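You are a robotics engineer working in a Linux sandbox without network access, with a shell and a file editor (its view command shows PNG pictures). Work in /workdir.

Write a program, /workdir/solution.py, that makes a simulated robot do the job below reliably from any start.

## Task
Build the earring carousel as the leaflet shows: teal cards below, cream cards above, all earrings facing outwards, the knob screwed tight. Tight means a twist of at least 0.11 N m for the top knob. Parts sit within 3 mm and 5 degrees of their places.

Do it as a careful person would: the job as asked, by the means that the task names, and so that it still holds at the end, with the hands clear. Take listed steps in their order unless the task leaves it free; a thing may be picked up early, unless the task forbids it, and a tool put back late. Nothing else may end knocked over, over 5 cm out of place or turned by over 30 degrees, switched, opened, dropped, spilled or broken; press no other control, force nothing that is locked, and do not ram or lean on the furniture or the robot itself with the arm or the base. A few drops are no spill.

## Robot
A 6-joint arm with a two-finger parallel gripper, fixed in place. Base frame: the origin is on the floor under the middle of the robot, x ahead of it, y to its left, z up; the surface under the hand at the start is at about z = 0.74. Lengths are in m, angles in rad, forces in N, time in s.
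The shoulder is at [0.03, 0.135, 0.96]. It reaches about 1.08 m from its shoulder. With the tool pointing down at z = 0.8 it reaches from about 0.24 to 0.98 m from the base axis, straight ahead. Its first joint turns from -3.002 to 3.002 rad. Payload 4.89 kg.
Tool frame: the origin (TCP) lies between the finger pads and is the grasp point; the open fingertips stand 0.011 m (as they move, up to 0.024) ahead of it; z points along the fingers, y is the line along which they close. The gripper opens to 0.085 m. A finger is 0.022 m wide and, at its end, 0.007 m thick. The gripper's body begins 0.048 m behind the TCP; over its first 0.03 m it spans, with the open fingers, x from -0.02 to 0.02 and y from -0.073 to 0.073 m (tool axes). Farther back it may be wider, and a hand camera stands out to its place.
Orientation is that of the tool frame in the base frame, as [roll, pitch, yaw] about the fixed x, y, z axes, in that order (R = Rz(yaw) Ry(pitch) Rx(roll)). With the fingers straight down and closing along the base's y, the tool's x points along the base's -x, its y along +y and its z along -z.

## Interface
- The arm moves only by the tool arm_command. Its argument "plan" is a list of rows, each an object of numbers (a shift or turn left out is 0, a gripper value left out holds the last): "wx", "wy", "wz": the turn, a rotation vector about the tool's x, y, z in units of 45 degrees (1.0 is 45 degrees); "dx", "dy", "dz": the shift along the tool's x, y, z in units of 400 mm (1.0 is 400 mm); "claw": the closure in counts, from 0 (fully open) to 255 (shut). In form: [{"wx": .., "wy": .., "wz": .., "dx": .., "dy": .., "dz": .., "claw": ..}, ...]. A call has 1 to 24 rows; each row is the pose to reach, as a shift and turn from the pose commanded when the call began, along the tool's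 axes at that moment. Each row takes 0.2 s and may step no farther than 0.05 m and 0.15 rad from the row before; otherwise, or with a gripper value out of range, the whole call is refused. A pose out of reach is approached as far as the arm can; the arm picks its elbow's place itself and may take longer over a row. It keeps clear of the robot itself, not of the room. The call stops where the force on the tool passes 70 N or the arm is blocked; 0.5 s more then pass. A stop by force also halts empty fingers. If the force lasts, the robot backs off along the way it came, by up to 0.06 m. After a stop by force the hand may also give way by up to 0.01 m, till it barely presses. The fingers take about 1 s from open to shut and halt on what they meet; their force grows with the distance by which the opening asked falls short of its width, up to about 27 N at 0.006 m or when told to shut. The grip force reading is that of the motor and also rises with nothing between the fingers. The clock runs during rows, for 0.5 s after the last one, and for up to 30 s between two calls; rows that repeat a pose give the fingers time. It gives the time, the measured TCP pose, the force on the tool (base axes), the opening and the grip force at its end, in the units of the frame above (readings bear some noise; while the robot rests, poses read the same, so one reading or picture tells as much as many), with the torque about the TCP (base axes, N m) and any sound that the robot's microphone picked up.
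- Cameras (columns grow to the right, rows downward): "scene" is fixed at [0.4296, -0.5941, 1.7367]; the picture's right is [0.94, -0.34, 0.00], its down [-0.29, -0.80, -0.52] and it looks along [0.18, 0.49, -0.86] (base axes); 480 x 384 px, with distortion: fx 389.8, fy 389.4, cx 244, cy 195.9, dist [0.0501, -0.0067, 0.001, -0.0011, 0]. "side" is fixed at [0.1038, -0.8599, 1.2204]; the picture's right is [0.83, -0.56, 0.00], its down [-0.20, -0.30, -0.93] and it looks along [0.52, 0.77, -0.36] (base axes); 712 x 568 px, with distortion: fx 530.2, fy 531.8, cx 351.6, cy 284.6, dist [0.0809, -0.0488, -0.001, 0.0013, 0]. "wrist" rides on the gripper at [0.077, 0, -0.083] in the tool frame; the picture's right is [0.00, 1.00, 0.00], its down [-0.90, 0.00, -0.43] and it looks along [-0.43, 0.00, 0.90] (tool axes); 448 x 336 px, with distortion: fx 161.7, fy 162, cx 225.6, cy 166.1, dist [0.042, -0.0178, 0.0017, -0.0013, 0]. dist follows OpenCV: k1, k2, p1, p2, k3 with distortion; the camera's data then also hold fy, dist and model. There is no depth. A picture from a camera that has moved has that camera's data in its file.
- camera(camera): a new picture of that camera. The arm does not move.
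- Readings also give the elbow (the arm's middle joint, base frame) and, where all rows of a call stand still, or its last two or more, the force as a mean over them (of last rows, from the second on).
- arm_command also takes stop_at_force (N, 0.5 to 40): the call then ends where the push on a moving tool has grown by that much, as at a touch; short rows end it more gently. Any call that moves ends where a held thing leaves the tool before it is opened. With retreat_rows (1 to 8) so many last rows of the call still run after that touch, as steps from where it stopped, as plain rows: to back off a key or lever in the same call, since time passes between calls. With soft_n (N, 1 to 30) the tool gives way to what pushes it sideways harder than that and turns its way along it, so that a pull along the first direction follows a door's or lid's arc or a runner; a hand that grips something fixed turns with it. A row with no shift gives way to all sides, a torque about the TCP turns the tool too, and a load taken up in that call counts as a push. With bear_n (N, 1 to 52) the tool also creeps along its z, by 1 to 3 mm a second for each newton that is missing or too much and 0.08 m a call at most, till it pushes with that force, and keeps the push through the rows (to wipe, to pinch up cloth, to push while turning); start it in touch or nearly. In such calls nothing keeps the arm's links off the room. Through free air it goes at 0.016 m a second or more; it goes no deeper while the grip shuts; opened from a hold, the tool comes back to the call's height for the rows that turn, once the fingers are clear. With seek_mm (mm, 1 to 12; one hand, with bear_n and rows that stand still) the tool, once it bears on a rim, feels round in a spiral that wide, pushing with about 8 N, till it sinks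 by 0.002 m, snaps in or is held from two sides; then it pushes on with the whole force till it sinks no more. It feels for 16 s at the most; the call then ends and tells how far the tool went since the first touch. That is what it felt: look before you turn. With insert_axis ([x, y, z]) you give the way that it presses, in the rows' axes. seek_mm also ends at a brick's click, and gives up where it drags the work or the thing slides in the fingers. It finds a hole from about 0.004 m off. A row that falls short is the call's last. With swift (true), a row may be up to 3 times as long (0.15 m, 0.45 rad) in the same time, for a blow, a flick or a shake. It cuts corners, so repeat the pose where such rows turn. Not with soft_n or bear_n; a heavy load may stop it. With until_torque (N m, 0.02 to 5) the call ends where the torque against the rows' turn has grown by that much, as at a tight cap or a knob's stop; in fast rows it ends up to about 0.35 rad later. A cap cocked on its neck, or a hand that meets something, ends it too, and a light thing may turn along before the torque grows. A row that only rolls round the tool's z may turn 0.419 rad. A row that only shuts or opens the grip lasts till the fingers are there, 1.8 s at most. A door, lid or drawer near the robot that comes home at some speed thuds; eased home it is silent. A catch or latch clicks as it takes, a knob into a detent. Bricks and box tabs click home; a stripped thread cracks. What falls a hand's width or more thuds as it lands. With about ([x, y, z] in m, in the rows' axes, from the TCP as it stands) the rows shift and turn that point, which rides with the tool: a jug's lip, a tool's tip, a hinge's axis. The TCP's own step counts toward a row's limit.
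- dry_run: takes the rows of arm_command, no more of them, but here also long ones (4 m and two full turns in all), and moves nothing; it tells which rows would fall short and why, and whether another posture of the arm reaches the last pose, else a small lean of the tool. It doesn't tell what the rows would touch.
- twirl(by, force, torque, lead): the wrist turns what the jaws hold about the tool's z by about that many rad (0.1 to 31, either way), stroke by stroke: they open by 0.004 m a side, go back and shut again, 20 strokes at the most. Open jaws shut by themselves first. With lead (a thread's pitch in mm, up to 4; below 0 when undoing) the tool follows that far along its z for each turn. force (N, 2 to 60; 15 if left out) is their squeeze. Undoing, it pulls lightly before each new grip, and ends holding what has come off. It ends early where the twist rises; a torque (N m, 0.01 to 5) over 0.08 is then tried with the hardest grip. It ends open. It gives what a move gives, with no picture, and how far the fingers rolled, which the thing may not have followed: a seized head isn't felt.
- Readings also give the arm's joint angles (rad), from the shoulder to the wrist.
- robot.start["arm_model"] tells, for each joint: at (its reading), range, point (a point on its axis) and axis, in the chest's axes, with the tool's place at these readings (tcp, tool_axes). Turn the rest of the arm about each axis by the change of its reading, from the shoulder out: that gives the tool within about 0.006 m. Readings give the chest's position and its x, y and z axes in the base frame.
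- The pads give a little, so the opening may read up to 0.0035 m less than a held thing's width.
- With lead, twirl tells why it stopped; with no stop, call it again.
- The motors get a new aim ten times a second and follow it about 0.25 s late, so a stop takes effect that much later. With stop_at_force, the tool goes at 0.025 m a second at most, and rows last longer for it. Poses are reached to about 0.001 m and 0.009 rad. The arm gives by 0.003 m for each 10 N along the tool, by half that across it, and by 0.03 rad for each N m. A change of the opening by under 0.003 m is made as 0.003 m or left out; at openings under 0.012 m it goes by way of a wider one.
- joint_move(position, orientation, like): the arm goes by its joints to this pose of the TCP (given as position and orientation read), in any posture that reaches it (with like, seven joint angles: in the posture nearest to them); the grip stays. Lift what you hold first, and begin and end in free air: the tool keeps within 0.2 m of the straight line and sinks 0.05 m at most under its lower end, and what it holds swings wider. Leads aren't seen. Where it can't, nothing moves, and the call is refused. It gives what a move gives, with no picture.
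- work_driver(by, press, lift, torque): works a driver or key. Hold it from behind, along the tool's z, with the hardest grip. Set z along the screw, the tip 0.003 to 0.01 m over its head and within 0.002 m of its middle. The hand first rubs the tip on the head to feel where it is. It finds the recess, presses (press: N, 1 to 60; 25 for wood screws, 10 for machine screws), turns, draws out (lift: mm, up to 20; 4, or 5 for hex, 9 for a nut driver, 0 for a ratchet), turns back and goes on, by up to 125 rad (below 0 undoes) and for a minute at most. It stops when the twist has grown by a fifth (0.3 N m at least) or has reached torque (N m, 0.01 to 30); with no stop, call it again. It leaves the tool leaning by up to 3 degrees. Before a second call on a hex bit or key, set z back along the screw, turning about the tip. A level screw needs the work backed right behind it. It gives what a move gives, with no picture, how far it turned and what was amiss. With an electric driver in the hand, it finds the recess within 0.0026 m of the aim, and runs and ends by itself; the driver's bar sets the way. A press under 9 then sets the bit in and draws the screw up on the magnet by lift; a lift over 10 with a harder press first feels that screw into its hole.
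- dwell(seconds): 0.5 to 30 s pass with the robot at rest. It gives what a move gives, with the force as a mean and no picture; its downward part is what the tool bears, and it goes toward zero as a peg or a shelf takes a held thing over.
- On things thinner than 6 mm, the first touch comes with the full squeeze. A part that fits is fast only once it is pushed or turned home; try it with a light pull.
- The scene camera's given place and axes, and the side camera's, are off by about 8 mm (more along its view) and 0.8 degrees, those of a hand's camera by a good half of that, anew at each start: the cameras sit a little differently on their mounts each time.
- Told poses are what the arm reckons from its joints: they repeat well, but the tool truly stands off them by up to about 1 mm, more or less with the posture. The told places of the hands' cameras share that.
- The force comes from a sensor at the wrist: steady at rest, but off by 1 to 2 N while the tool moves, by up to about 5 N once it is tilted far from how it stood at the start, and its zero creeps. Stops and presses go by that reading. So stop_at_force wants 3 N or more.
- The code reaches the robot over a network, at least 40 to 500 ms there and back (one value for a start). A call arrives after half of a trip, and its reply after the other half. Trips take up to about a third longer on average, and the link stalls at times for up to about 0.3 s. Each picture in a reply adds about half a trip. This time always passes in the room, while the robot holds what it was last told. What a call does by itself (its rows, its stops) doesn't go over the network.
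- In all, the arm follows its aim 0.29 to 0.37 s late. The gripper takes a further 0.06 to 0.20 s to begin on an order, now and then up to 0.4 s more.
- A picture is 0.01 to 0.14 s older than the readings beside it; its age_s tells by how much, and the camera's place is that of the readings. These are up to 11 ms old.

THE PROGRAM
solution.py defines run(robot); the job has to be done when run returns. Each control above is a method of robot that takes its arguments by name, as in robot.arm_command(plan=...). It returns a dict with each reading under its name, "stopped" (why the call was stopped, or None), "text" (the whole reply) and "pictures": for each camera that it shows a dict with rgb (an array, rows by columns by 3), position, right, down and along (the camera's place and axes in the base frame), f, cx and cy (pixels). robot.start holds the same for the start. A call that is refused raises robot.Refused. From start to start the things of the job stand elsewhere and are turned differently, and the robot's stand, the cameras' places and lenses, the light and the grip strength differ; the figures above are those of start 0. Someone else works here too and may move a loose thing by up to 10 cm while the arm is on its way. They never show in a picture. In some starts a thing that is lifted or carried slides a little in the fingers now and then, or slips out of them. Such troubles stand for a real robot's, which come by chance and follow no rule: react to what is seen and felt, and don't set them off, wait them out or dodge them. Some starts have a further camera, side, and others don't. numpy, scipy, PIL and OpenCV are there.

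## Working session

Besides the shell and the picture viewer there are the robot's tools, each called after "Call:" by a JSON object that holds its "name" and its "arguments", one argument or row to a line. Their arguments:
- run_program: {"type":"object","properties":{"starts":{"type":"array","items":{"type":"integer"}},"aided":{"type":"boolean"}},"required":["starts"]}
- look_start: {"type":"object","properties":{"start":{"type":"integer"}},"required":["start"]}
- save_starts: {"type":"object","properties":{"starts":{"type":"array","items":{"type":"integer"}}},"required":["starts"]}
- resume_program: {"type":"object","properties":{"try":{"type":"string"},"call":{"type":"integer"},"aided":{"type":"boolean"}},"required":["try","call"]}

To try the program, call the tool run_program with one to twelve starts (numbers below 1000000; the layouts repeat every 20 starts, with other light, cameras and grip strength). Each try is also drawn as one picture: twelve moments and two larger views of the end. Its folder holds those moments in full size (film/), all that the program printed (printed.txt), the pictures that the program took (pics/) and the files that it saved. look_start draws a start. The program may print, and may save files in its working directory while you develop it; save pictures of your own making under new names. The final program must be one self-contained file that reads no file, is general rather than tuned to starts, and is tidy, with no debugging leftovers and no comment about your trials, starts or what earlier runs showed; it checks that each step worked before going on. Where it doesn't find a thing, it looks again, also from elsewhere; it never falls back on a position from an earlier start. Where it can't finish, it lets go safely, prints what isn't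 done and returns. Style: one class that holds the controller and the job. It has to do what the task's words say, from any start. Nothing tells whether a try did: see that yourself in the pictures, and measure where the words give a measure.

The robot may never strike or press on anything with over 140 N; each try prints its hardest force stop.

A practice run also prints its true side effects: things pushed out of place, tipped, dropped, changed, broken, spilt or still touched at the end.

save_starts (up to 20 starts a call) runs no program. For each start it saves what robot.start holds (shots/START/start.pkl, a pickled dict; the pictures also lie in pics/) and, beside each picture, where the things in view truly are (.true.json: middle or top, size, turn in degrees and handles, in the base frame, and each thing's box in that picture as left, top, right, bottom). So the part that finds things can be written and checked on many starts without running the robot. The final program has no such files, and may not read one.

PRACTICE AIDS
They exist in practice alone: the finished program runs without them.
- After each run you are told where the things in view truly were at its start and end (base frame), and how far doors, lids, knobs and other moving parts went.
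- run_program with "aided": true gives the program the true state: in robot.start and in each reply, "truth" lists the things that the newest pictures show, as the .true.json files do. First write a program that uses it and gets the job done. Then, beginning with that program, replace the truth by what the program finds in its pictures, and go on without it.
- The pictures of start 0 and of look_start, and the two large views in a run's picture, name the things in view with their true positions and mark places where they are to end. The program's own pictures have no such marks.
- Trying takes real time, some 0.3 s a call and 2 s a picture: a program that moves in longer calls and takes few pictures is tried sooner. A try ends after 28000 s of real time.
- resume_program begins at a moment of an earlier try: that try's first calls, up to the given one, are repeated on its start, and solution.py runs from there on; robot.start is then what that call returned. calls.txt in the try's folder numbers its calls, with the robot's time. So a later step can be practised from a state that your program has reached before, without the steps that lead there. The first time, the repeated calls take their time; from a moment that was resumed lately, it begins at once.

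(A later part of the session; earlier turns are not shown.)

```bash
cd /workdir; ls; wc src/*.py; cat src/e_job.py
```

```text
__pycache__
an.py
base.py
calls.py
dev_dry.py
dev_geo.py
dev_survey.py
dev_wrap.py
e.py
e1.py
e2.py
e3.py
e4.py
e5.py
e6.py
e7.py
e8.py
e9.py
ed.py
final.py
geo0.py
holdset.pkl
jl.py
lay
lg.sh
lr.sh
ls.sh
mc.py
mk.sh
mkexp.py
off.py
p1.py
p_a.txt
p_b.txt
pics
plan.py
pr1.py
runs
savelay.py
shots
show.py
solution.py
src
src_016
src_050
start0
t1.py
t10.py
t11.py
t12.py
t13.py
t14.py
t15.py
t16.py
t17.py
t18.py
t19.py
t2.py
t20.py
t21.py
t22.py
t23.py
t24.py
t25.py
t26.py
t27.py
t28.py
t29.py
t3.py
t30.py
t31.py
t32.py
t33.py
t34.py
t35.py
t36.py
t37.py
t38.py
t39.py
t4.py
t5.py
t6.py
t7.py
t8.py
t9.py
t_map.py
t_seg.py
tl.py
v
vv.py
x1.txt
x_dry.py
   275   1578  11700 src/a_geom.py
   398   2558  20684 src/b_vision.py
   328   2294  18782 src/c_arm.py
   466   3083  26799 src/d_see.py
   557   3562  31116 src/e_job.py
  2024  13075 109081 total

    # -------------------------------------------------------------------------------------------- handling

    def grips(self, thing):
        """Ways to hold a thing, as (tool pose in its frame, lean). Its axis runs through the ends of the pads."""
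        model, card = thing.model, "card" in thing.name
        hand = hand_shape(round((model.width + SPARE) / MM))
        points, own = np.vstack([hand.fingers, hand.body]), cKDTree(model.skin)
        frame, hold, least, yaws, tilts = np.eye(4), model.hold, 0.0, [-QUARTER, QUARTER] if card else YAWS, TILTS
        if not card and leaning(thing.pose) > 40 * DEG:
            # A part that has tipped over is taken across its waist, from just above what it lies on.
            waist, ground = apply(thing.pose, [0, 0, model.waist]), apply(thing.pose, model.skin)[:, 2].min()
            frame = inverse(thing.pose) @ shift(*waist[:2], ground) @ turn(z=np.arctan2(*thing.pose[1::-1, 2]))
            hold, least, tilts = 2 * MM, waist[2] - ground, WIDE_TILTS
            yaws = YAWS if leaning(thing.pose) > 175 * DEG else [0, np.pi]
        for yaw, tilt in product(yaws, tilts):
            height = max(hold + 12 * MM * np.cos(tilt) + 11 * MM * abs(np.sin(tilt)), least)
            grip = frame @ hand_at([0, 0, height], yaw, tilt) @ shift(z=12 * MM - fingertip(model.width))
            if own.query(apply(grip, points), distance_upper_bound=ROOM)[0].min() > 4 * MM:
                yield grip, tilt

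    def approach(self, thing, distance):
        """The shift from a grip to where the hand comes from: above, but along a card's face or an overhanging disc."""
        axis, way = thing.pose[:3, 2], np.array([0.0, 0.0, 1.0])
        if "tier" in thing.name and axis[2] < 0:
            way = unit(way - axis[2] * axis)
        return shift(*distance * (axis if "card" in thing.name else way))

    def choose_grip(self, thing, goals, liking, leeway=0.0):
        """The easiest grip to take a thing and bring it to one of the goals, as (cost, grip, goal's index)."""
        obstacles, efforts = self.obstacles(thing), {}

        def effort(pose, opening):
            key = tuple(pose[:3].round(3).ravel())
            if key not in efforts:
                free = self.can_reach(shift(z=HOVER) @ pose)
                efforts[key] = self.effort(pose, opening, obstacles, leeway) if free else np.inf
            return efforts[key]

        best = np.inf, None, None
        for grip, tilt in self.grips(thing):
            cost, start = liking(tilt), thing.pose @ grip
            if cost < best[0]:
                cost += effort(start, self.opening_for(thing)) + self.detour(start)
            if cost < best[0] and leaning(thing.pose) > 10 * DEG:
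                cost += effort(self.approach(thing, HOVER) @ start, self.opening_for(thing))
            for index, goal in enumerate(goals if cost < best[0] else []):
                end = goal @ grip
                if abs(end[2, 1]) < 0.2 and end[2, 2] < -0.3:
                    total = cost + effort(end, self.opening_for(thing, True)) + 3 * max(end[2, 2] + 0.65, 0)
                    total += 0.06 * abs(self.polar(end)[3] - self.polar(start)[3])
                    if total < best[0]:
                        best = total, grip, index
        return best

    def opening_for(self, thing, placing=False):
        """How wide the fingers are before a grip, or after it. Round a card in a tier there is little room."""
        narrow = "card" in thing.name and (placing or thing.base and "tier" in thing.base.name)
        return 13 * MM if narrow else thing.model.width + SPARE

    def grasp(self, thing, grip):
        """Closes the fingers on a thing. One that stands upright is measured on the way down."""
        if grip is None:
            raise RuntimeError(f"there is no clear way to take the {thing.name}")
        views, card, standing = [], "card" in thing.name, self.stands(thing)
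        for height in [HOVER] if card else [3.5 * HOVER, HOVER]:
            self.travel(self.within_reach(self.approach(thing, height) @ thing.pose @ grip), self.opening_for(thing))
            if standing:
                views.append(self.snap())
                measured = self.bearer(thing)
                measured.lost |= not self.measure(measured, views, LOOSE / 10 if thing.base else LOOSE, 0.4)
            for other in self.things:
                if other.lost:
                    raise RuntimeError(f"the {other.name} is not where it was")
        self.glide(self.approach(thing, HOVER - 8 * MM) @ thing.pose @ grip)
        arrived = self.glide(thing.pose @ grip, 5 * MM, stop_at_force=6)
        if arrived:
            self.set_opening(0.0)
        if not (arrived and self.gripping(thing)):
            thing.lost = True
            self.set_opening(self.opening_for(thing))
            self.glide(self.approach(thing, HOVER) @ self.aim)
            raise RuntimeError(f"the fingers did not close on the {thing.name}")

    def pick(self, thing, grip):
        """Takes a thing and lifts it clear."""
        self.grasp(thing, grip)
        source, base, stood = thing.pose, thing.base, self.stands(thing)
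        self.held, self.in_hand, thing.base = thing, centred(inverse(self.tool()) @ source), None
        self.rise(SLOT_DEPTH + thing.model.sag + 5 * MM if "card" in thing.name else HOVER, 8 * MM)
        if stood and "card" not in thing.name:
            self.check_hold(self.snap())
            if self.held_height(source) < HOVER - 6 * MM and base is None:
                self.set_down(source)
                raise RuntimeError(f"the {thing.name} slid in the fingers")

    def check_hold(self, view):
        """Measures how an upright held part sits between the pads, in case it has slid or turned."""
        thing, start = self.held, self.held.pose
        across = start[:3, :3].T @ view.tool[:3, 1]
        contact = shift(z=(thing.model.hold + thing.model.height) / 2) @ turn(z=np.arctan2(-across[0], across[1]))
        before = self.fit([thing], [view], np.zeros(6), (2,))[1]
        best = before + 2, start
        for sag in np.arange(0, min(thing.model.height - thing.model.hold, 30 * MM), 6 * MM):
            thing.pose = shift(z=-sag) @ start
            motion, confirmed, expected = self.fit([thing], [view], SLIDE, (6, 3, 2, 2), start @ contact)
            if confirmed > max(0.4 * expected, best[0]):
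                best = confirmed, motion @ thing.pose
            if confirmed > 0.85 * expected:
                break
        # A small change in height is more likely an error of sight than a slide.
        rise = best[1][2, 3] - start[2, 3]
        thing.pose = shift(z=-rise * (rise > -1.5 * MM)) @ best[1]
        self.in_hand = inverse(view.tool) @ thing.pose

    def holding_at(self, pose, height=0.0):
        """The tool's pose that puts the held thing at a height above a pose."""
        return shift(z=height) @ pose @ inverse(self.in_hand)

    def held_height(self, pose):
        return (self.tool() @ self.in_hand)[2, 3] - pose[2, 3]

    def let_go(self, pose, base):
        thing, self.held = self.held, None
        thing.pose, thing.base = pose, base
        self.set_opening(self.opening_for(thing, True))
        self.rise(HOVER)

    def free_spots(self, thing):
        """Roomy points on the bare table in easy reach, the best first. Being near the thing counts a little."""
        points, room = MAP_POINTS[::10, ::10].reshape(-1, 2), self.room(thing)[::10, ::10].ravel()
        merit = (np.minimum(room, 0.15) - 0.3 * np.abs(np.linalg.norm(points - self.shoulder[:2], axis=1) - 0.55)
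                 - 0.1 * np.linalg.norm(points - thing.pose[:2, 3], axis=1))
        return [[*point, self.table] for point in points[np.argsort(-merit)[:30:10]]]

    def set_down(self, pose):
        """Lowers the held thing to a pose until it or the fingers touch, and lets go."""
        target = self.holding_at(pose)
        if apart(self.aim, target) > 3 * MM or abs(leaning(self.aim) - leaning(target)) > 3 * DEG:
            self.travel(self.holding_at(pose, self.held.model.sag + 12 * MM))
        self.glide(self.holding_at(pose, -2 * MM), 3 * MM, stop_at_force=4)
        self.let_go(pose, None)

    def hover_over(self, carrier, seat, height):
        """Brings the held thing over its seat and measures both afresh. Returns the seat's pose as seen from there."""
        for attempt in range(3):
            self.travel(self.holding_at(carrier.pose @ seat, height))
            view = self.snap()
            if "card" not in self.held.name:
                self.check_hold(view)
            centre = carrier.pose[:3, 3]
            if self.measure(carrier, [view], LOOSE / 10, 0.27):
                goal = carrier.pose @ seat
                self.displace(carrier, shift(*centre - carrier.pose[:3, 3]))
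                return goal
            self.find_again(self.bearer(carrier))
        raise RuntimeError(f"the {carrier.name} can't be made out")

    def enter(self, carrier, seat, rim, depth, offsets, force):
        """Lowers the held thing until it is so deep past a rim, whose height over the seat is given.

        Where it lands on the rim, it is measured again and tried a little aside. Returns where it is heading.
        """
        landings, hover = {}, rim + self.held.model.sag + 5 * MM
        for offset in offsets:
            if landings and min(landings.values()) < max(landings.values()) - depth:
                offset = min(landings, key=landings.get)
            goal = self.hover_over(carrier, seat, hover) @ shift(*np.multiply(offset, MM))
            if self.glide(self.holding_at(goal, rim + 3 * MM), 4 * MM, stop_at_force=force + 2):
                self.glide(self.holding_at(goal, rim - depth - 4 * MM), 1.6 * MM, stop_at_force=force)
            height = self.tool()[2, 3]
            if height < max([self.holding_at(goal, rim)[2, 3], *landings.values()]) - depth:
                return goal
            landings[offset] = height
            self.rise(hover - self.held_height(goal))
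        raise RuntimeError(f"the {self.held.name} does not go in")

    def slot_in(self, carrier, seat):
        """Puts the held card into a slot of a rack or tier."""
        goal = self.enter(carrier, seat, SLOT_DEPTH, 5 * MM, CARD_OFFSETS, 3)
        self.glide(self.holding_at(goal, 0.5 * MM), 2 * MM, stop_at_force=5)
        self.let_go(carrier.pose @ seat, carrier)

    # -------------------------------------------------------------------------------------------- awkward things

    def move_part(self, thing, leeway):
        """Puts a part on an open place, as nearly upright as one grip allows. Returns whether a grip was found."""
        yaws, lean, stood = [turn(z=yaw) for yaw in YAWS[::2]], leaning(thing.pose), self.stands(thing)
        choices = [yaws + [yaw @ turn(x=np.pi) for yaw in yaws if thing.name in ("ring", "spacer")]]
        if lean > 40 * DEG:
            roll = np.arctan2(thing.pose[2, 1], -thing.pose[2, 0])
            if "tier" in thing.name:
                # Set down on its rim, a tier settles upright. Failing that, its hub is turned towards the robot.
                choices += [[yaw @ turn(y=rest * DEG) @ turn(z=roll) for yaw in yaws] for rest in (20, 35)]
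                choices.append([turn(z=yaw) @ turn(y=lean) @ turn(z=roll) for yaw in np.pi + TILTS[:5]])
            else:
                choices.append([yaw @ turn(y=QUARTER) @ turn(z=roll + more) for yaw in yaws for more in YAWS])
        for attitudes in choices:
            goals = [resting(thing.model, turn(z=np.arctan2(spot[1], spot[0])) @ attitude, spot)
                     for spot in self.free_spots(thing) for attitude in attitudes]
            raised = [shift(z=10 * MM) @ goal for goal in goals]
            _, grip, index = self.choose_grip(thing, raised, lambda tilt: 0.0, leeway)
            if grip is not None:
                self.pick(thing, grip)
                self.set_down(goals[index])
                thing.lost = not stood
                return True
        return False

    def rack_seats(self, card):
        """The empty slots of both racks as (rack, seat), with the card facing either way."""
        return [(rack, seat @ turn(z=yaw)) for rack in self.things if rack.name == "rack"
                for seat in self.free_seats(rack, card) for yaw in (0, np.pi)]

    def move_card(self, card, leeway):
        """Stands a card in a rack. Returns whether a grip was found."""
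        seats = [(rack, seat) for rack, seat in self.rack_seats(card) if apart(card.pose, rack.pose @ seat) > 20 * MM]
        _, grip, index = self.choose_grip(card, [rack.pose @ seat for rack, seat in seats], abs, leeway)
        if grip is not None:
            self.pick(card, grip)
            self.slot_in(*seats[index])
        return grip is not None

    def lay_flat(self):
        """Lays the held card on the open table, face up, by leaning it back on its lower edge."""
        card = self.held
        goals = [resting(card.model, turn(z=yaw) @ turn(y=-35 * DEG), spot)
                 for spot in self.free_spots(card) for yaw in YAWS]
        obstacles = self.obstacles(card)
        self.set_down(min(goals, key=lambda goal: self.effort(self.holding_at(goal), 30 * MM, obstacles)
                          + self.detour(self.holding_at(goal))))
        card.lost = True

    def drag(self, card, motions, spots):
        """Presses the shut fingers on a spot of a card and takes it through as many motions as there is room for.

        Returns whether any spot served.
        """
        obstacles, best = self.obstacles(card), (np.inf, [])
        for tilt, spot, yaw in product(PUSH_TILTS, spots, YAWS + np.arctan2(*card.pose[1::-1, 2])):
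            start = pointing_at(apply(card.pose, spot) + [0, 0, MM], yaw, tilt)
            path = [motion @ start for motion in motions]
            cost = 30 * np.linalg.norm(spot - spots[0]) + 4 * abs(tilt) + self.detour(start)
            if cost - len(path) / 2 < best[0] and self.can_reach(shift(z=HOVER) @ start):
                efforts = (self.effort(pose, 0.0, obstacles, 20 * MM) for pose in path[::3])
< truncated lines 345-378 >
...ing in YAWS:
            way = turn(z=bearing)[:3, 0]
            swept = [skin + way * run + [0, 0, MM] for run in np.arange(5, 50, 8) * MM]
            rubbing = np.isfinite(obstacles.query(swept, distance_upper_bound=3 * MM)[0]).sum(axis=1).mean()
            end = middle(thing) + STROKE * way
            cost = rubbing / 8 - min(room[cells_of(end)], 50 * MM) / (25 * MM)
            cost += 20 * max(np.linalg.norm((end - self.shoulder)[:2]) - 0.85, 0)
            if self.beyond_edge(end) > -30 * MM:
                continue
            for aside, depth in product(np.linspace(-0.9, 0.9, 7) * thing.model.radius, (9 * MM, 4 * MM)):
                frame = shift(*middle(thing)[:2]) @ turn(z=bearing) @ shift(y=aside)
                band = apply(inverse(frame), skin)
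                band = band[np.abs(band[:, 1]) < 6 * MM]
                if len(band):
                    rim = band[band[:, 0] < band[:, 0].min() + 4 * MM]
                    frame = frame @ shift(rim[:, 0].min(), 0, max(rim[:, 2].max() - depth, self.table))
                    tried = sum(separation(frame, other) < 25 * MM for other in self.poked)
                    found.append((cost + 1.7 * abs(aside) / thing.model.radius + 4 * MM / depth + 2 * tried, frame))
        return sorted(found, key=lambda stroke: stroke[0])

    def poke(self, thing):
        """Pushes a thing by its rim with the shut fingers, the way that frees it best. Returns whether it could."""
        obstacles, own, hand = self.obstacles(thing), cKDTree(apply(thing.pose, thing.model.skin)), hand_shape(0)

        def clear(pose, others, points):
            return others.query(apply(pose, points), distance_upper_bound=ROOM)[0].min() > 2.5 * MM

        def passable(pose):
            return clear(pose, obstacles, hand.fingers) and np.isfinite(self.effort(pose, 0.0, obstacles, 20 * MM))

        best = np.inf, None, None
        for (cost, frame), tilt, yaw in product(self.strokes(thing), PUSH_TILTS, YAWS[::4]):
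            cost += 2 * abs(tilt)
            if cost < best[0]:
                path = [frame @ pointing_at([run, 0, 0], yaw, tilt) for run in np.arange(-20 * MM, STROKE, 8 * MM)]
                beside = clear(path[0], own, np.vstack([hand.fingers, hand.body]))
                path = list(takewhile(passable, path)) if beside else []
                if len(path) > 3 and passable(shift(z=HOVER / 2) @ path[0]):
                    cost += 3 - len(path) / 4 + self.detour(path[0])
                    best = min(best, (cost, frame, path), key=lambda option: option[0])
        _, frame, path = best
        if path:
            self.poked.append(frame)
            self.travel(shift(z=HOVER / 2) @ path[0], 0.0)
            self.glide(path[0], 3 * MM, stop_at_force=3)
            self.glide(self.aim @ inverse(path[0]) @ path[-1], 4 * MM, stop_at_force=5)
            thing.pose, thing.lost = shift(*(self.aim - frame)[:2, 3]) @ thing.pose, True
            self.glide(shift(*-4 * MM * frame[:3, 0]) @ self.aim)
            self.rise(HOVER)
        return bool(path)

    def overhang(self, card, goals, liking):
        """The best pose for a flat card with its top over the table's edge, to be taken to one of the goals from."""
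        def cost(pose):
            card.pose = pose
            return self.choose_grip(card, goals, liking)[0]

        tipped = turn(y=QUARTER) @ turn(z=np.pi * (card.pose[2, 0] > 0))
        lying = resting(card.model, tipped, [0, 0, MM])
        start, room, best = card.pose, self.room(card), (np.inf, None)
        places = [self.edge @ shift(-FOOTHOLD, y) for y in np.arange(-0.475, 0.48, 0.025) * self.edge_length]
        places = [place for place in places if room[cells_of(apply(place, [-0.075, 0, 0]))] > 0.06]
        for skew, place in product(np.array([0, 15, -15]) * DEG, sorted(places, key=lambda place: apart(place, start))):
            total = 2 * apart(place, start) + 6 * abs(skew)
            for error in -7 * DEG, 7 * DEG:
                total += cost(place @ turn(z=skew + error) @ lying) / 2 if total < best[0] else np.inf
            best = min(best, (total, place @ turn(z=skew) @ lying), key=lambda option: option[0])
        card.pose = start
        return best[1]

    def slide_card(self, card, goals, liking):
        """Slides a card that can't be gripped: into the open, up to the table's edge, and at last part way over it."""
        if apply(card.pose, card.model.skin)[:, 2].max() > self.table + 7 * MM:
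            return self.poke(card)
        goal = self.overhang(card, goals, liking)
        if goal is None:
            goals = [rack.pose @ seat for rack, seat in self.rack_seats(card)]
            goal = self.overhang(card, goals, liking)
        spots = [np.array([0, y, z]) * MM for y in (0, -16, 16) for z in (34, 20, 48, 9, 59)]
        for _ in range(12 if goal is not None else 0):
            start, end = card.pose, apply(goal, card.model.centre)
            angle = wrap(np.arctan2(*goal[1::-1, 2]) - np.arctan2(*card.pose[1::-1, 2]))
            if np.linalg.norm(end - middle(card)) > RUN_UP + 25 * MM:
                moved = self.shove(card, self.route(card, middle(card), end - RUN_UP * self.edge[:3, 0]), spots)
            elif abs(angle) > 7 * DEG:
                moved = self.swivel(card, angle, spots)
            else:
                moved = self.shove(card, np.array([middle(card), end])[:, :2], spots[1:2])
            if moved:
                planned = separation(start, card.pose)
                card.lost = not self.measure(card, [self.look_at([card], 0.2)])
                self.find_lost()
                if self.choose_grip(card, goals, liking)[1] is not None:
                    return True
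            if not moved or separation(start, card.pose) < 0.3 * planned - 5 * MM:
                return self.poke(card)
        return False

    def fetch(self, thing, carrier, seats, liking):
        """Picks a thing up for one of a carrier's seats and returns that seat. Where no grip serves, moves it first."""
        for _ in range(8):
            self.find_lost()
            goals, card = [carrier.pose @ seat for seat in seats], "card" in thing.name
            for leeway in 0.0, 30 * MM:
                if card or self.stands(thing):
                    _, grip, index = self.choose_grip(thing, goals, liking, leeway)
                    if grip is not None:
                        self.pick(thing, grip)
                        return seats[index]
                if self.move_card(thing, leeway) if card else self.move_part(thing, leeway):
                    break
            else:
                if thing.base or not (self.slide_card(thing, goals, liking) if card else self.poke(thing)):
                    break
        raise RuntimeError(f"there is no clear way to take the {thing.name}")

    def recover(self):
        """Empties the hand and brings it into free air after a setback."""
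        thing = self.held
        if thing and self.gripping(thing):
            foot = self.named("foot")
            threaded = apart(self.aim @ self.in_hand, foot.pose) < 15 * MM
            self.rise(max(SLOT_DEPTH, threaded * (foot.model.height + HOVER - self.held_height(foot.pose))), 8 * MM)
            if "card" in thing.name:
                self.lay_flat()
            else:
                self.set_down(shift(*self.free_spots(thing)[0]) @ turn(z=heading(self.aim @ self.in_hand)))
                thing.lost = True
        else:
            if thing:
                self.held, thing.pose, thing.lost = None, self.aim @ self.in_hand, True
            self.set_opening(min(self.reading["width"] + SPARE, FULL_OPENING))
            if self.can_reach(shift(z=HOVER) @ self.aim):
                self.rise(HOVER)

    # -------------------------------------------------------------------------------------------- the job

    def check_seated(self, thing):
        """Looks at a part that should be in its place. If it is not seen there, it counts as lost."""
        views = []
        for _ in range(3):
            views.append(self.look_at([thing], 0.2 + 0.8 * thing.model.radius, views))
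            self.measure(self.bearer(thing), views[-1:])
            if "tier" in thing.name:
                self.measure(thing, views[-1:], LOOSE * [0.03, 0.03, 0, 0, 0, 1])
            spread = SLACK if "card" in thing.name else [0.3 * MM, 0.3 * MM, 5 * MM, 0, 0, 0]
            motion, confirmed, expected = self.fit([thing], views[-1:], spread, (6, 3, 2, 2))
            off = step_between(thing.pose, motion @ thing.pose)
            in_place = np.linalg.norm(off[:3]) < 3 * MM and np.linalg.norm(off[3:]) < 5 * DEG
            if in_place and confirmed > 0.4 * expected + 4:
                return views[-1]
        thing.lost, thing.done = True, False
        raise RuntimeError(f"the {thing.name} is not seen in its place")

    def stack(self, name):
        """Threads a part onto the rod and lowers it all the way. The tiers' pockets are set parallel."""
        self.find_lost()
        thing, foot = self.named(name), self.named("foot")
        yaws = YAWS
        if name == "small tier":
            yaws = heading(self.named("large tier").pose) - heading(foot.pose) + QUARTER * np.arange(4)
        seats = [shift(z=SEAT_HEIGHT[name]) @ turn(z=yaw) for yaw in yaws]
        off = min((step_between(foot.pose @ seat, thing.pose) for seat in seats), key=lambda step: abs(step[5]))
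        if thing.base is foot and abs(off[2]) < 2 * MM and (name != "small tier" or abs(off[5]) < 2 * DEG):
            thing.pose = foot.pose @ shift(z=SEAT_HEIGHT[name]) @ turn(z=heading(thing.pose) - heading(foot.pose))
        else:
            seat = self.fetch(thing, foot, seats, lambda tilt: 0.5 * abs(tilt - 5 * DEG))
            goal = self.enter(foot, seat, foot.model.height - SEAT_HEIGHT[name], STUD_LENGTH + 4 * MM, ROUND_OFFSETS, 8)
            for _ in range(3):
                self.glide(self.holding_at(goal, -1 * MM), 10 * MM, stop_at_force=10)
                if self.held_height(goal) < 2.5 * MM:
                    break
            self.let_go(foot.pose @ seat, foot)
        self.check_seated(thing)

    def screw_knob(self):
        """Sets the knob on the stud and turns it tight."""
        def straight(tilt):
            return np.inf if tilt else 0.0

        self.find_lost()
        knob, foot = self.named("knob"), self.named("foot")
        seats = [shift(z=SEAT_HEIGHT["knob"]) @ turn(z=yaw) for yaw in YAWS]
        if knob.base is foot:
            self.grasp(knob, self.choose_grip(knob, [knob.pose], straight)[1])
        else:
            self.enter(foot, self.fetch(knob, foot, seats, straight), foot.model.height - SEAT_HEIGHT["knob"], 4 * MM,
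                       ROUND_OFFSETS, 4)
        self.held, knob.pose, knob.base = None, foot.pose @ seats[0], foot
        stops = 0
        for _ in range(8):
            self.reading = self.robot.twirl(by=25, force=15, torque=TIGHT, lead=1.0)
            self.aim, self.opening = self.tool(), self.reading["width"]
            stops += "torque asked" in (self.reading["stopped"] or "")
            if stops == 2:
                break
        else:
            knob.lost = True
            raise RuntimeError("the knob does not get tight")
        self.rise(HOVER)
        self.check_seated(knob)

    def read_card(self, card):
        """Looks at the front of a card in a slot. Returns whether it stands on its feet rather than on its head."""
        sides = []
        for card.pose in card.pose, card.pose @ turn(z=np.pi):
            face = self.face(card, self.check_seated(card))
            sides.append((pattern(face), card.pose, face))
            if pattern(face) > PRINTED:
                break
        _, card.pose, face = max(sides, key=lambda side: side[0])
        if correlation(face[::-1, ::-1], card.face) > max(correlation(face, card.face) + 0.1, 0.3):
            return False
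        card.face = face if card.base.name == "rack" else card.face
        return True

    def hang_card(self, colour, tier_name):
        """Moves one card of a colour into a free pocket of a tier, earrings outwards."""
        def hanging():
            return card.base is tier and card.pose[:2, 0] @ (card.pose - tier.pose)[:2, 3] > 0

        self.find_lost()
        tier = self.named(tier_name)
        cards = [thing for thing in self.things if thing.name == f"{colour} card" and not thing.done]
        if not cards:
            raise RuntimeError(f"no {colour} card is left")
        card = max(cards, key=lambda card: (card.base is None or card.base.name != "rack", np.hypot(*card.pose[:2, 3])))
        for _ in range(4):
            if card.base and not self.read_card(card):
                self.pick(card, self.choose_grip(card, [card.pose], abs, 30 * MM)[1])
                self.lay_flat()
            elif hanging():
                card.done = True
                return
            seat = self.fetch(card, tier, self.free_seats(tier, card), lambda tilt: abs(tilt - 30 * DEG) / 2)
            self.slot_in(tier, seat)
        raise RuntimeError(f"the {colour} card does not hang right")

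    def review(self, colour, tier_name):
        """Looks over a tier's cards once more, and hangs again any that has come out."""
        for card in self.things:
            if card.name == f"{colour} card":
                if card.done:
                    self.check_seated(card)
                else:
                    self.hang_card(colour, tier_name)

    def build(self):
        teal, cream = ("teal", "large tier"), ("cream", "small tier")
        steps = [("finding the parts", self.survey),
                 ("the ring", partial(self.stack, "ring")),
                 ("the large tier", partial(self.stack, "large tier")),
                 *[(f"teal card {k + 1}", partial(self.hang_card, *teal)) for k in range(4)],
                 ("the spacer", partial(self.stack, "spacer")),
                 ("the check of the teal cards", partial(self.review, *teal)),
                 ("the small tier", partial(self.stack, "small tier")),
                 ("the knob", self.screw_knob),
                 *[(f"cream card {k + 1}", partial(self.hang_card, *cream)) for k in range(4)],
                 ("the check of the cream cards", partial(self.review, *cream))]
        while steps and self.persist(*steps[0]):
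            steps.pop(0)
        self.persist("clearing the hand", self.recover)
        print("Not done: " + ", ".join(name for name, _ in steps) if steps else "The carousel is built.")

    def persist(self, name, step):
        """Tries a step until it has worked, recovering from each setback. Returns whether it has."""
        for attempt in range(ATTEMPTS):
            try:
                if attempt:
                    self.recover()
                step()
                return True
            except Exception as trouble:
                print(f"Setback at {name}: {trouble}.")
        return False


def run(robot):
    CarouselBuilder(robot).build()
```

```bash
cd /workdir; cat mk.sh; cat dev_wrap.py; cat off.py; cat t39.py; cat t38.py; cat ed.py
```

```text
cat src/*.py > final.py; python3 mkexp.py "$@"; python3 -m py_compile solution.py; python3 -m pyflakes final.py 2>/dev/null


# ---- development wrapper
import pickle, time, traceback, builtins
TN={'foot':'carousel foot','ring':'bearing ring','spacer':'spacer tube','knob':'top knob','rack':'card rack','teal card':'earring card','cream card':'earring card','other card':'earring card'}
np.set_printoptions(precision=1,suppress=True,linewidth=200)
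class Dev(CarouselBuilder):
    def __init__(s,robot):
        s.st=None; s.skip=0; s.rng=np.random.default_rng(int(abs(robot.start['position'][0])*1e4)+EXP.get('seed',0)); s.cut=None; s.dropped={}
        if EXP.get('states'):
            s.st=st=min(EXP['states'],key=lambda e:np.linalg.norm(np.subtract(e['at'],robot.start['position'])))
            super().__init__(SimpleNamespace(start={**st['start'],**{k:v for k,v in robot.start.items() if k not in('pictures','arm_model','chest position')}}))
            s.things=[make(n,p,b) for n,p,b in st['things']]
            for k,t in enumerate(s.things):
                t.base=None if t.base is None else s.things[t.base]; t.face=np.full((24,32,3),np.nan)
                t.done=bool(t.base) and 'tier' in t.base.name
                if "extra" in st: t.lost,t.done,t.face=st["extra"][k]; t.face=None if t.face is None else t.face.reshape(24,32,3)
            s.held=None if st['held'] is None else s.things[st['held']]; s.in_hand=st['in_hand']; s.mount=st['mount']; s.table=st['table']
            if st['resume']: s.aim=st['aim']; s.opening=st['opening']
            s.maps=st['maps']; _,s.clutter_gap,s.clutter_top=s.maps; s.edge=st["edge"]; s.edge_length=1.297; s.skip=st['skip']
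            v=pinhole(st['start']['pictures']['wrist']); v.usable=v.valid; s.last_view=v
        else: super().__init__(robot)
        s.views=[]; s.f=open('log.txt','w'); s.truth=robot.start.get('truth',[]); s.calls=[]; s.states=[]
        class P:
            Refused=robot.Refused; start=robot.start
            def __getattr__(p,n):
                def call(**k):
                    if s.n>EXP.get('limit',700): raise SystemExit('call limit')
                    if n=='arm_command' and s.cut is not None:
                        cut,s.cut=s.cut,None; plan=k['plan']; j=int(cut*len(plan)); plan=(plan+plan[-1:]*2)[:min(j+3,24)]
                        plan=[dict(r,claw=round(255*(1-(s.held.model.width+0.012)/0.085))) if i>=j else r for i,r in enumerate(plan)]
                        s.log('   INJECT',s.held.name,'row',j,'of',len(k['plan'])); robot.arm_command(plan=plan); s.n+=1
                        r=dict(robot.arm_command(plan=[dict(claw=255)]*3)); r['stopped']='stopped in row 0: the held thing left the tool'
                    else: r=getattr(robot,n)(**k)
                    s.truth=r.get('truth',s.truth)
                    if n=='camera': s.pic={a:b for a,b in r['pictures'][k['camera']].items()}
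                    else:
                        s.calls.append((n,{a:b for a,b in k.items() if a!='plan'},{a:b for a,b in r.items() if a not in('text','pictures','arm_model')}))
                        if n=='arm_command' and 'out of reach' in r['text']: s.log('   SHORT',r['text'].split('out of reach')[1][:160],r['joint angles'])
                        if n=='arm_command' and (r['stopped'] or r.get('sound')): s.log('   STOP',list(k.values())[1:],str(r['stopped'])[11:52],r['position'],r['ft_force'],r['width'],r.get('sound',''))
                        if n not in('arm_command','twirl','dry_run'): s.log('  ',n,{a:b for a,b in k.items() if a!='plan'},{a:(b[:60] if a=='stopped' and b and n=='arm_command' else b) for a,b in r.items() if a not in('text','pictures','arm_model','truth','chest axes','chest position','elbow','joint angles','clock','orientation',"joints allow a turn about the tool's z of")})
                    s.n+=1
                    if n=='twirl': s.log('   TEXT',r['stopped'],r['fingers rolled'],r.get('sound',''),[(a['name'][:5],a['centre'],a['yaw'],a.get('tilt')) for a in s.truth if a['name'] in('top knob','small tier','large tier','carousel foot')])
                    if n not in('camera','dry_run') and 'truth' in r: s.watch(r)
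                    return r
                return call
        s.n=0; s.was=None; s.robot=P()
    def log(s,*a): builtins.print(f"[{s.n} {s.reading['clock']:.0f}s]",*a,file=s.f,flush=True)
    def err(s,t,pose=None):
        pose=t.pose if pose is None else pose
        c=apply(pose,[0,0,t.model.height/2]); m=[a for a in s.truth if a['name']==TN.get(t.name,t.name)]
        if not m: return ''
        a=min(m,key=lambda a:np.linalg.norm(np.array(a['centre'])-c))
        return f"err {(c-a['centre'])*1e3} yaw {wrap(heading(pose)-a['yaw']*DEG,QUARTER)/DEG if 'tier' in t.name or 'card' in t.name else 0:.1f} tilt {a.get('tilt')}"
    def watch(s,r):
        T=shift(*r['position'])@turn(*Rotation.from_euler('xyz',r['orientation']).as_rotvec())
        if not hasattr(s,'seen'): s.seen=[]
        for a in s.truth:
            c=np.array(a['centre']); m=[b for b in s.seen if b['name']==a['name']]; b=min(m,key=lambda b:np.linalg.norm(c-b['centre'])) if m else None
            d=np.linalg.norm(c-b['centre']) if b else 9
            if d>0.03: s.seen.append(dict(a)); continue
            turned=abs(wrap((a['yaw']-b['yaw'])*DEG))/DEG if a.get('tilt',0)<30 else 0
            if d>0.0028 or abs(a.get('tilt',0)-b.get('tilt',0))>5 or turned>2.5:
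                if np.linalg.norm(c-T[:3,3])>0.075 and not any(not t.base and np.linalg.norm(middle(t)-c)<0.05 and 'card' in t.name for t in s.things): s.log('   MOVED',a['name'],b['centre'],b['yaw'],b.get('tilt'),'->',a['centre'],a['yaw'],a.get('tilt'),'tool',r['position'])
                b.update(a)
        if s.held:
            t=s.held; m=[a for a in s.truth if a['name']==TN.get(t.name,t.name)]
            if m:
                c=apply(T@s.in_hand,[0,0,t.model.height/2]); a=min(m,key=lambda a:np.linalg.norm(np.array(a['centre'])-c))
                d=np.r_[apply(inverse(T),a['centre'])*1e3,a.get('tilt',0)]
                if s.was is None: s.was=d; s.t0=r['clock']
                elif np.abs(d-s.was)[:3].max()>1.6 or abs(d-s.was)[3]>2.5:
                    s.log('   SLIDE',t.name,'world',T[:3,:3]@(d-s.was)[:3],'tilt',s.was[3],'->',d[3],'at',a['centre'],'after',round(r['clock']-s.t0,1),'w',r['width']); s.was=d
        else: s.was=None
    def state(s): return dict(things=[(t.name,t.pose,next((k for k,o in enumerate(s.things) if o is t.base),None)) for t in s.things],held=next((k for k,o in enumerate(s.things) if o is s.held),None),in_hand=s.in_hand,mount=s.mount,table=s.table,gains=s.gains,extra=[(t.lost,t.done,t.face) for t in s.things],step=getattr(s,'step',0),edge=s.edge,aim=s.aim,opening=s.opening,n=s.n)
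    def snap(s):
        v=super().snap(); v.k=len(s.views); L=[t.name for t in s.things if t.lost]; L and L!=getattr(s,'L0',0) and s.log('  LOST',L,'v',v.k); s.L0=L; s.views.append(dict(pic=s.pic,tool=v.tool,width=s.reading['width'],truth=s.truth,tag=traceback.extract_stack()[-2].name,**s.state())); return v
    def fit(s,group,views,spread,reaches,pivot=None):
        r=super().fit(group,views,spread,reaches,pivot); s.lastfit=r; s.pivot=group[0].pose if pivot is None else pivot; return r
    def fitstr(s): return f"{s.lastfit[1]:.0f}/{s.lastfit[2]:.0f} move {step_between(s.pivot,s.lastfit[0]@s.pivot)*[1e3,1e3,1e3,57.3,57.3,57.3]}"
    def measure(s,thing,views,*a,**k):
        r=super().measure(thing,views,*a,**k); s.log('  measure',thing.name,'v',[v.k for v in views],r,s.fitstr(),s.err(thing)); return r
    def check_hold(s,view):
        h=s.in_hand; b=s.fit([s.held],[view],np.zeros(6),(2,))[1]; r=super().check_hold(view); s.log('  hold','CHANGED' if not np.allclose(h,s.in_hand) else 'kept',b,s.held.name,'v',view.k,s.fitstr(),s.err(s.held)); return r
    def rise(s,*a,**k):
        if s.held and s.was is None: s.watch(s.reading)
        return super().rise(*a,**k)
    def check_seated(s,thing):
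        r=super().check_seated(thing); s.log('  seated',thing.name,s.fitstr(),s.err(thing)); return r
    def spot(s,thing,views):
        r=super().spot(thing,views); s.log('  spot',thing.name,round(r[0],2),s.err(thing,r[1])); return r
    def calibrate(s,views):
        r=super().calibrate(views); s.log('  calib',round(r,2),step_between(CAMERA_MOUNT,s.mount)*1e3,round(s.table,4)); return r
    def survey(s):
        super().survey(); s.log('found',[t.name[0] for t in s.things if 'card' in t.name]); s.log('edge',s.edge[:2,3]*1e3,heading(s.edge)/DEG,s.edge_length); s.maps=(np.zeros(MAP_SIZE,bool),s.clutter_gap.astype(np.float32),s.clutter_top.astype(np.float32))
        for t in s.things[:8]: s.log('   ',t.name,s.err(t))
    def pick(s,thing,grip):
        P=thing.pose@grip; s.log('PICK',thing.name,'tilt',round(np.degrees(np.arcsin(-P[2,0]))),'gyaw',round(np.degrees(heading(grip@DOWN)),1),'roll',round(s.links(P).roll,1),'span',round(s.links(P).span,2),'gaps',s.gaps(P,thing.model.width+SPARE,s.obstacles(thing))*1e3)
        r=super().pick(thing,grip); s.log('  picked w',s.reading['width'],s.err(thing,s.tool()@s.in_hand)); return r
    def enter(s,carrier,seat,*a,**k):
        goal=carrier.pose@seat; P=s.holding_at(goal); s.log('  ENTER roll',round(s.links(P).roll,1),'gaps',s.gaps(P,s.opening_for(s.held,True),s.obstacles(s.held))*1e3,'held',s.err(s.held,s.tool()@s.in_hand))
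        r=super().enter(carrier,seat,*a,**k); s.log('  entered',step_between(carrier.pose@seat,r)[:2]*1e3,'h',round(s.held_height(r)*1e3,1),'F',s.reading['ft_force']); return r
    def persist(s,name,step):
        s.step=getattr(s,'step',-1)+1
        if s.step<s.skip or s.step>=s.skip+EXP.get('steps',99) or s.step not in EXP.get('only',range(99)): return True
        s.log('STEP',s.step,name)
        def logged():
            try: step()
            except RuntimeError: raise
            except Exception: s.log('BUG',traceback.format_exc()); raise
        r=super().persist(name,logged)
        if not r and EXP.get('go on') and s.step:
            for t in s.things:
                if t.lost or 'card' in t.name and not t.base: t.lost=False; t.done=True
            return True
        return r
    def hover_over(s,carrier,seat,height):
        p=EXP.get('drops',{}).get('card' if 'card' in s.held.name else s.held.name,0)
        if not s.dropped.get(s.step) and s.rng.random()<p: s.cut=s.rng.uniform(*EXP.get('when',(0,1)))
        s.dropped[s.step]=True
        return super().hover_over(carrier,seat,height)
    def pstr(s,t): return f"at {(middle(t)-[0,0,s.table])*1e3} lean {leaning(t.pose)/DEG:.0f} x_up {t.pose[2,0]:.2f} top {np.arctan2(*t.pose[1::-1,2])/DEG:.0f} base {t.base and t.base.name} {s.err(t)}"
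    def search(s,thing,views):
        t=time.process_time(); r=super().search(thing,views); s.log('  search',thing.name,[v.k for v in views],round(r,2),s.pstr(thing),'cpu',round(time.process_time()-t,1)); return r
    def locate(s,thing):
        super().locate(thing); s.log('  LOCATED',thing.name,s.pstr(thing))
    def read_card(s,card):
        r=super().read_card(card); s.log('  read',r,'pattern',round(pattern(card.face),2)); return r
    def drag(s,card,poses,holds):
        r=super().drag(card,poses,holds); s.log('  DRAG',r,len(poses),s.pstr(card)); return r
    def poke(s,card):
        b=s.pstr(card); r=super().poke(card); s.log('  POKE',r,r and (round(heading(s.poked[-1])/DEG),(s.poked[-1][:3,3]-[0,0,s.table])*1e3),'from',b[:60]); return r
    def rehearse(s,path):
        try: super().rehearse(path)
        except RuntimeError: s.log('  REHEARSE',path[-1][:3,3]*1e3,path[-1][:3,2],s.calls[-1][2].get('would fall short')); pickle.dump(path,open('path%d.pkl'%s.n,'wb')); raise
    def let_go(s,pose,base):
        s.log('  let go at',round(s.held_height(pose)*1e3,1),'F',s.reading['ft_force']); super().let_go(pose,base)
def run(robot):
    B=Dev(robot); t=time.time()
    globals()['print']=lambda *a:(B.log('PRINT',*a),builtins.print(*a))
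    try: exec(EXP.get('code','B.build()'),{**globals(),'B':B})
    except BaseException: B.log(traceback.format_exc()); builtins.print(traceback.format_exc()[-300:])
    B.log('real',round(time.time()-t),'cpu',round(time.process_time()),'pics',len(B.views))
    P=[v.pop('pic') for v in B.views]
    for k in range(0,len(P),60): pickle.dump(P[k:k+60],open('pic%d.pkl'%(k//60),'wb'))
    pickle.dump(dict(views=B.views,calls=B.calls,maps=getattr(B,'maps',None),end=B.state()),open('log.pkl','wb'))
import glob,pickle,time,sys
for f in sorted(glob.glob('src/*.py')): exec(compile(open(f).read() if f<'src/c' else '',f,'exec'))
exec(compile(''.join(open(f).read() for f in sorted(glob.glob('src/[c-y]_*.py'))),'cls','exec'))
from vv import montage
from tl import truth
np.set_printoptions(precision=2,suppress=True,linewidth=170)
class Fake:
    def __init__(s,start): s.start=pickle.load(open(f'shots/{start%20}/start.pkl','rb'))
    def camera(s,camera): return {'pictures':{'wrist':s.pic}}
def replay(B,e):
    B.robot.pic=e['pic']; B.tool=lambda:e['tool']; B.reading=dict(B.reading,width=e.get('width',0.085)); v=B.snap(); v.tag=e['tag']; v.e=e; return v
def draw(B,v,things=None,scale=3):
    im=cv2.resize(np.clip(v.rgb,0,255).astype(np.uint8),None,fx=scale,fy=scale,interpolation=cv2.INTER_CUBIC)
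    for t in things or B.things:
        pose=inverse(B.camera(v))@t.pose
        for pts,n,mat in visible_edges(v,t.model,pose,B.in_the_way(v,t)):
            px=project(v,apply(pose,pts)); miss,found=find_edges(v,px,n,mat,2)
            for p,m,f in zip(px,miss,found):
                cv2.circle(im,tuple(np.round((p+.5)*scale-.5).astype(int).tolist()),1,(0,255,0) if f and abs(m)<.9 else (255,0,0),-1)
    return im
TN={'foot':'carousel foot','ring':'bearing ring','spacer':'spacer tube','knob':'top knob','rack':'card rack','teal card':'earring card','cream card':'earring card','other card':'earring card'}
def err(name,pose,T):
    c=apply(pose,[0,0,SHAPES[name].height/2]); m=[t for t in T if t['name']==TN.get(name,name)]
    if not m: return None
    t=min(m,key=lambda t:np.linalg.norm(np.array(t['centre'])-c))
    e=np.r_[(c-t['centre'])*1e3, wrap(heading(pose)-t['yaw']*DEG,QUARTER)/DEG if ('tier' in name or 'card' in name or name=='rack') else 0]
    return e.round(1)
def new(name,pose=None): return SimpleNamespace(name=name,model=SHAPES[name],pose=np.eye(4) if pose is None else pose)
def restore(run,k=None):
    L=pickle.load(open(f'runs/{run}/log.pkl','rb')); B=CarouselBuilder(Fake(int(run.split('start')[1])))
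    B.L=L
    P=[p for f in sorted(glob.glob(f'runs/{run}/pic[0-9].pkl')) for p in pickle.load(open(f,'rb'))]
    for v,p in zip(L['views'],P): v['pic']=p
    if L['maps']: _,B.clutter_gap,B.clutter_top=L["maps"]
    setstate(B,L["end"] if k is None else L["views"][k]); return B
def setstate(B,e):
    B.things=[make(n,p,b) for n,p,b in e['things']]
    for t in B.things: t.base=None if t.base is None else B.things[t.base]
    B.held=None if e['held'] is None else B.things[e['held']]; B.in_hand=e['in_hand']; B.mount=e['mount']; B.table=e['table']; B.gains=e.get('gains',B.gains); B.aim=e['aim']; B.opening=e["opening"]; B.edge=e.get("edge",B.edge); B.edge_length=1.297
    for t,x in zip(B.things,e.get("extra",[])): t.lost,t.done,t.face=x; t.face=None if t.face is None else t.face.reshape(24,32,3)
def view(B,k): return replay(B,B.L['views'][k])
exec(open('off.py').read())
import os
# all hold views with truth -> holdset.pkl
S=[]
for run in sorted(os.listdir('runs')):
    if run[:3]<'030' or not os.path.exists(f'runs/{run}/log.pkl') or not glob.glob(f'runs/{run}/pic0.pkl'): continue
    try: B=restore(run)
    except Exception as e: continue
    V=B.L['views']; first=None
    for k,v in enumerate(V):
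        if v['held'] is None or v['tag'] not in('pick','hover_over') or 'edge' not in v: continue
        name=v['things'][v['held']][0]
        if 'card' in name: continue
        T=[a for a in v['truth'] if a['name']==TN.get(name,name)]
        if not T: continue
        a=T[0]; rel=apply(inverse(v['tool']),a['centre']); pose=v['tool']@v['in_hand']
        if v['tag']=='pick': first=(k,rel,v['in_hand'],wrap(a['yaw']*DEG-heading(v['tool']@v['in_hand'])))
        if first is None: continue
        d=(rel-first[1])*1e3; dy=wrap(a['yaw']*DEG-heading(v['tool']@first[2])-first[3])/DEG
        slid=np.abs(d).max()>1.5 or a['tilt']>2
        if slid or k<=first[0]+1:
            if slid and S and S[-1]['slid'] and S[-1]['run']==run and S[-1]['first']==first[0]: continue
            S.append(dict(run=run,k=k,first=first[0],name=name,slid=slid,v=v,a=a,in_hand=first[2],maps=None))
            if slid: print(run,k,name,'tool tilt',round(leaning(v['tool']@DOWN)/DEG),'tool frame',d.round(1),'world',(v['tool'][:3,:3]@d).round(1),'tilt',a['tilt'],'yaw',round(dy))
pickle.dump(S,open('holdset.pkl','wb')); print(len(S))
import re,glob,sys,numpy as np
from collections import Counter
N=Counter()
for f in sorted(sum((glob.glob(f'runs/{p}_*/log.txt') for p in sys.argv[1:]),[])):
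    cur=None
    for l in open(f):
        l=re.sub(' +',' ',l)
        if 'PICK' in l: pk=l.split('PICK')[1].split('roll')[0]
        if 'ENTER' in l: cur=[]; held=l.split('held err')[1].split('yaw')[0] if 'held err' in l else ''
        elif cur is not None and 'STOP' in l and 'force' in l:
            cur.append(eval(re.search(r'(\[[-\d.]+, [-\d.]+, [-\d.]+\])',l).group(1)))
        elif cur is not None and ('entered' in l or 'PRINT' in l):
            kind=pk.split()[0]+pk.split()[1][:1]; N[kind,min(len(cur),9)]+=1
            if len(cur)>=2: print(f[5:17],pk,held,len(cur),[round((c[2]-cur[0][2])*1e3,1) for c in cur][:12],l.split(']',1)[1][:26].strip())
            cur=None
print(sorted(N.items()))
import glob
def rep(a,b,count=1):
    hits=[f for f in sorted(glob.glob('src/*.py')) if a in open(f).read()]
    assert len(hits)==1 and (count==0 or open(hits[0]).read().count(a)==count),(hits,a[:80])
    s=open(hits[0]).read(); open(hits[0],'w').write(s.replace(a,b))
def fn(name,new,indent='    '):
    """replace a whole def"""
    import re,textwrap
    if isinstance(indent,int): indent=' '*indent
    new=textwrap.indent(textwrap.dedent(new),indent)
    for f in sorted(glob.glob('src/*.py')):
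        s=open(f).read()
        m=re.search(r'^%sdef %s\(.*?(?=^\n(?:\n|%s(?:def |# ---|@))|\Z)'%(indent,name,indent),s,re.S|re.M)
        if m:
            open(f,'w').write(s[:m.start()]+new.lstrip('\n')+s[m.end():]); return
    raise KeyError(name)
```

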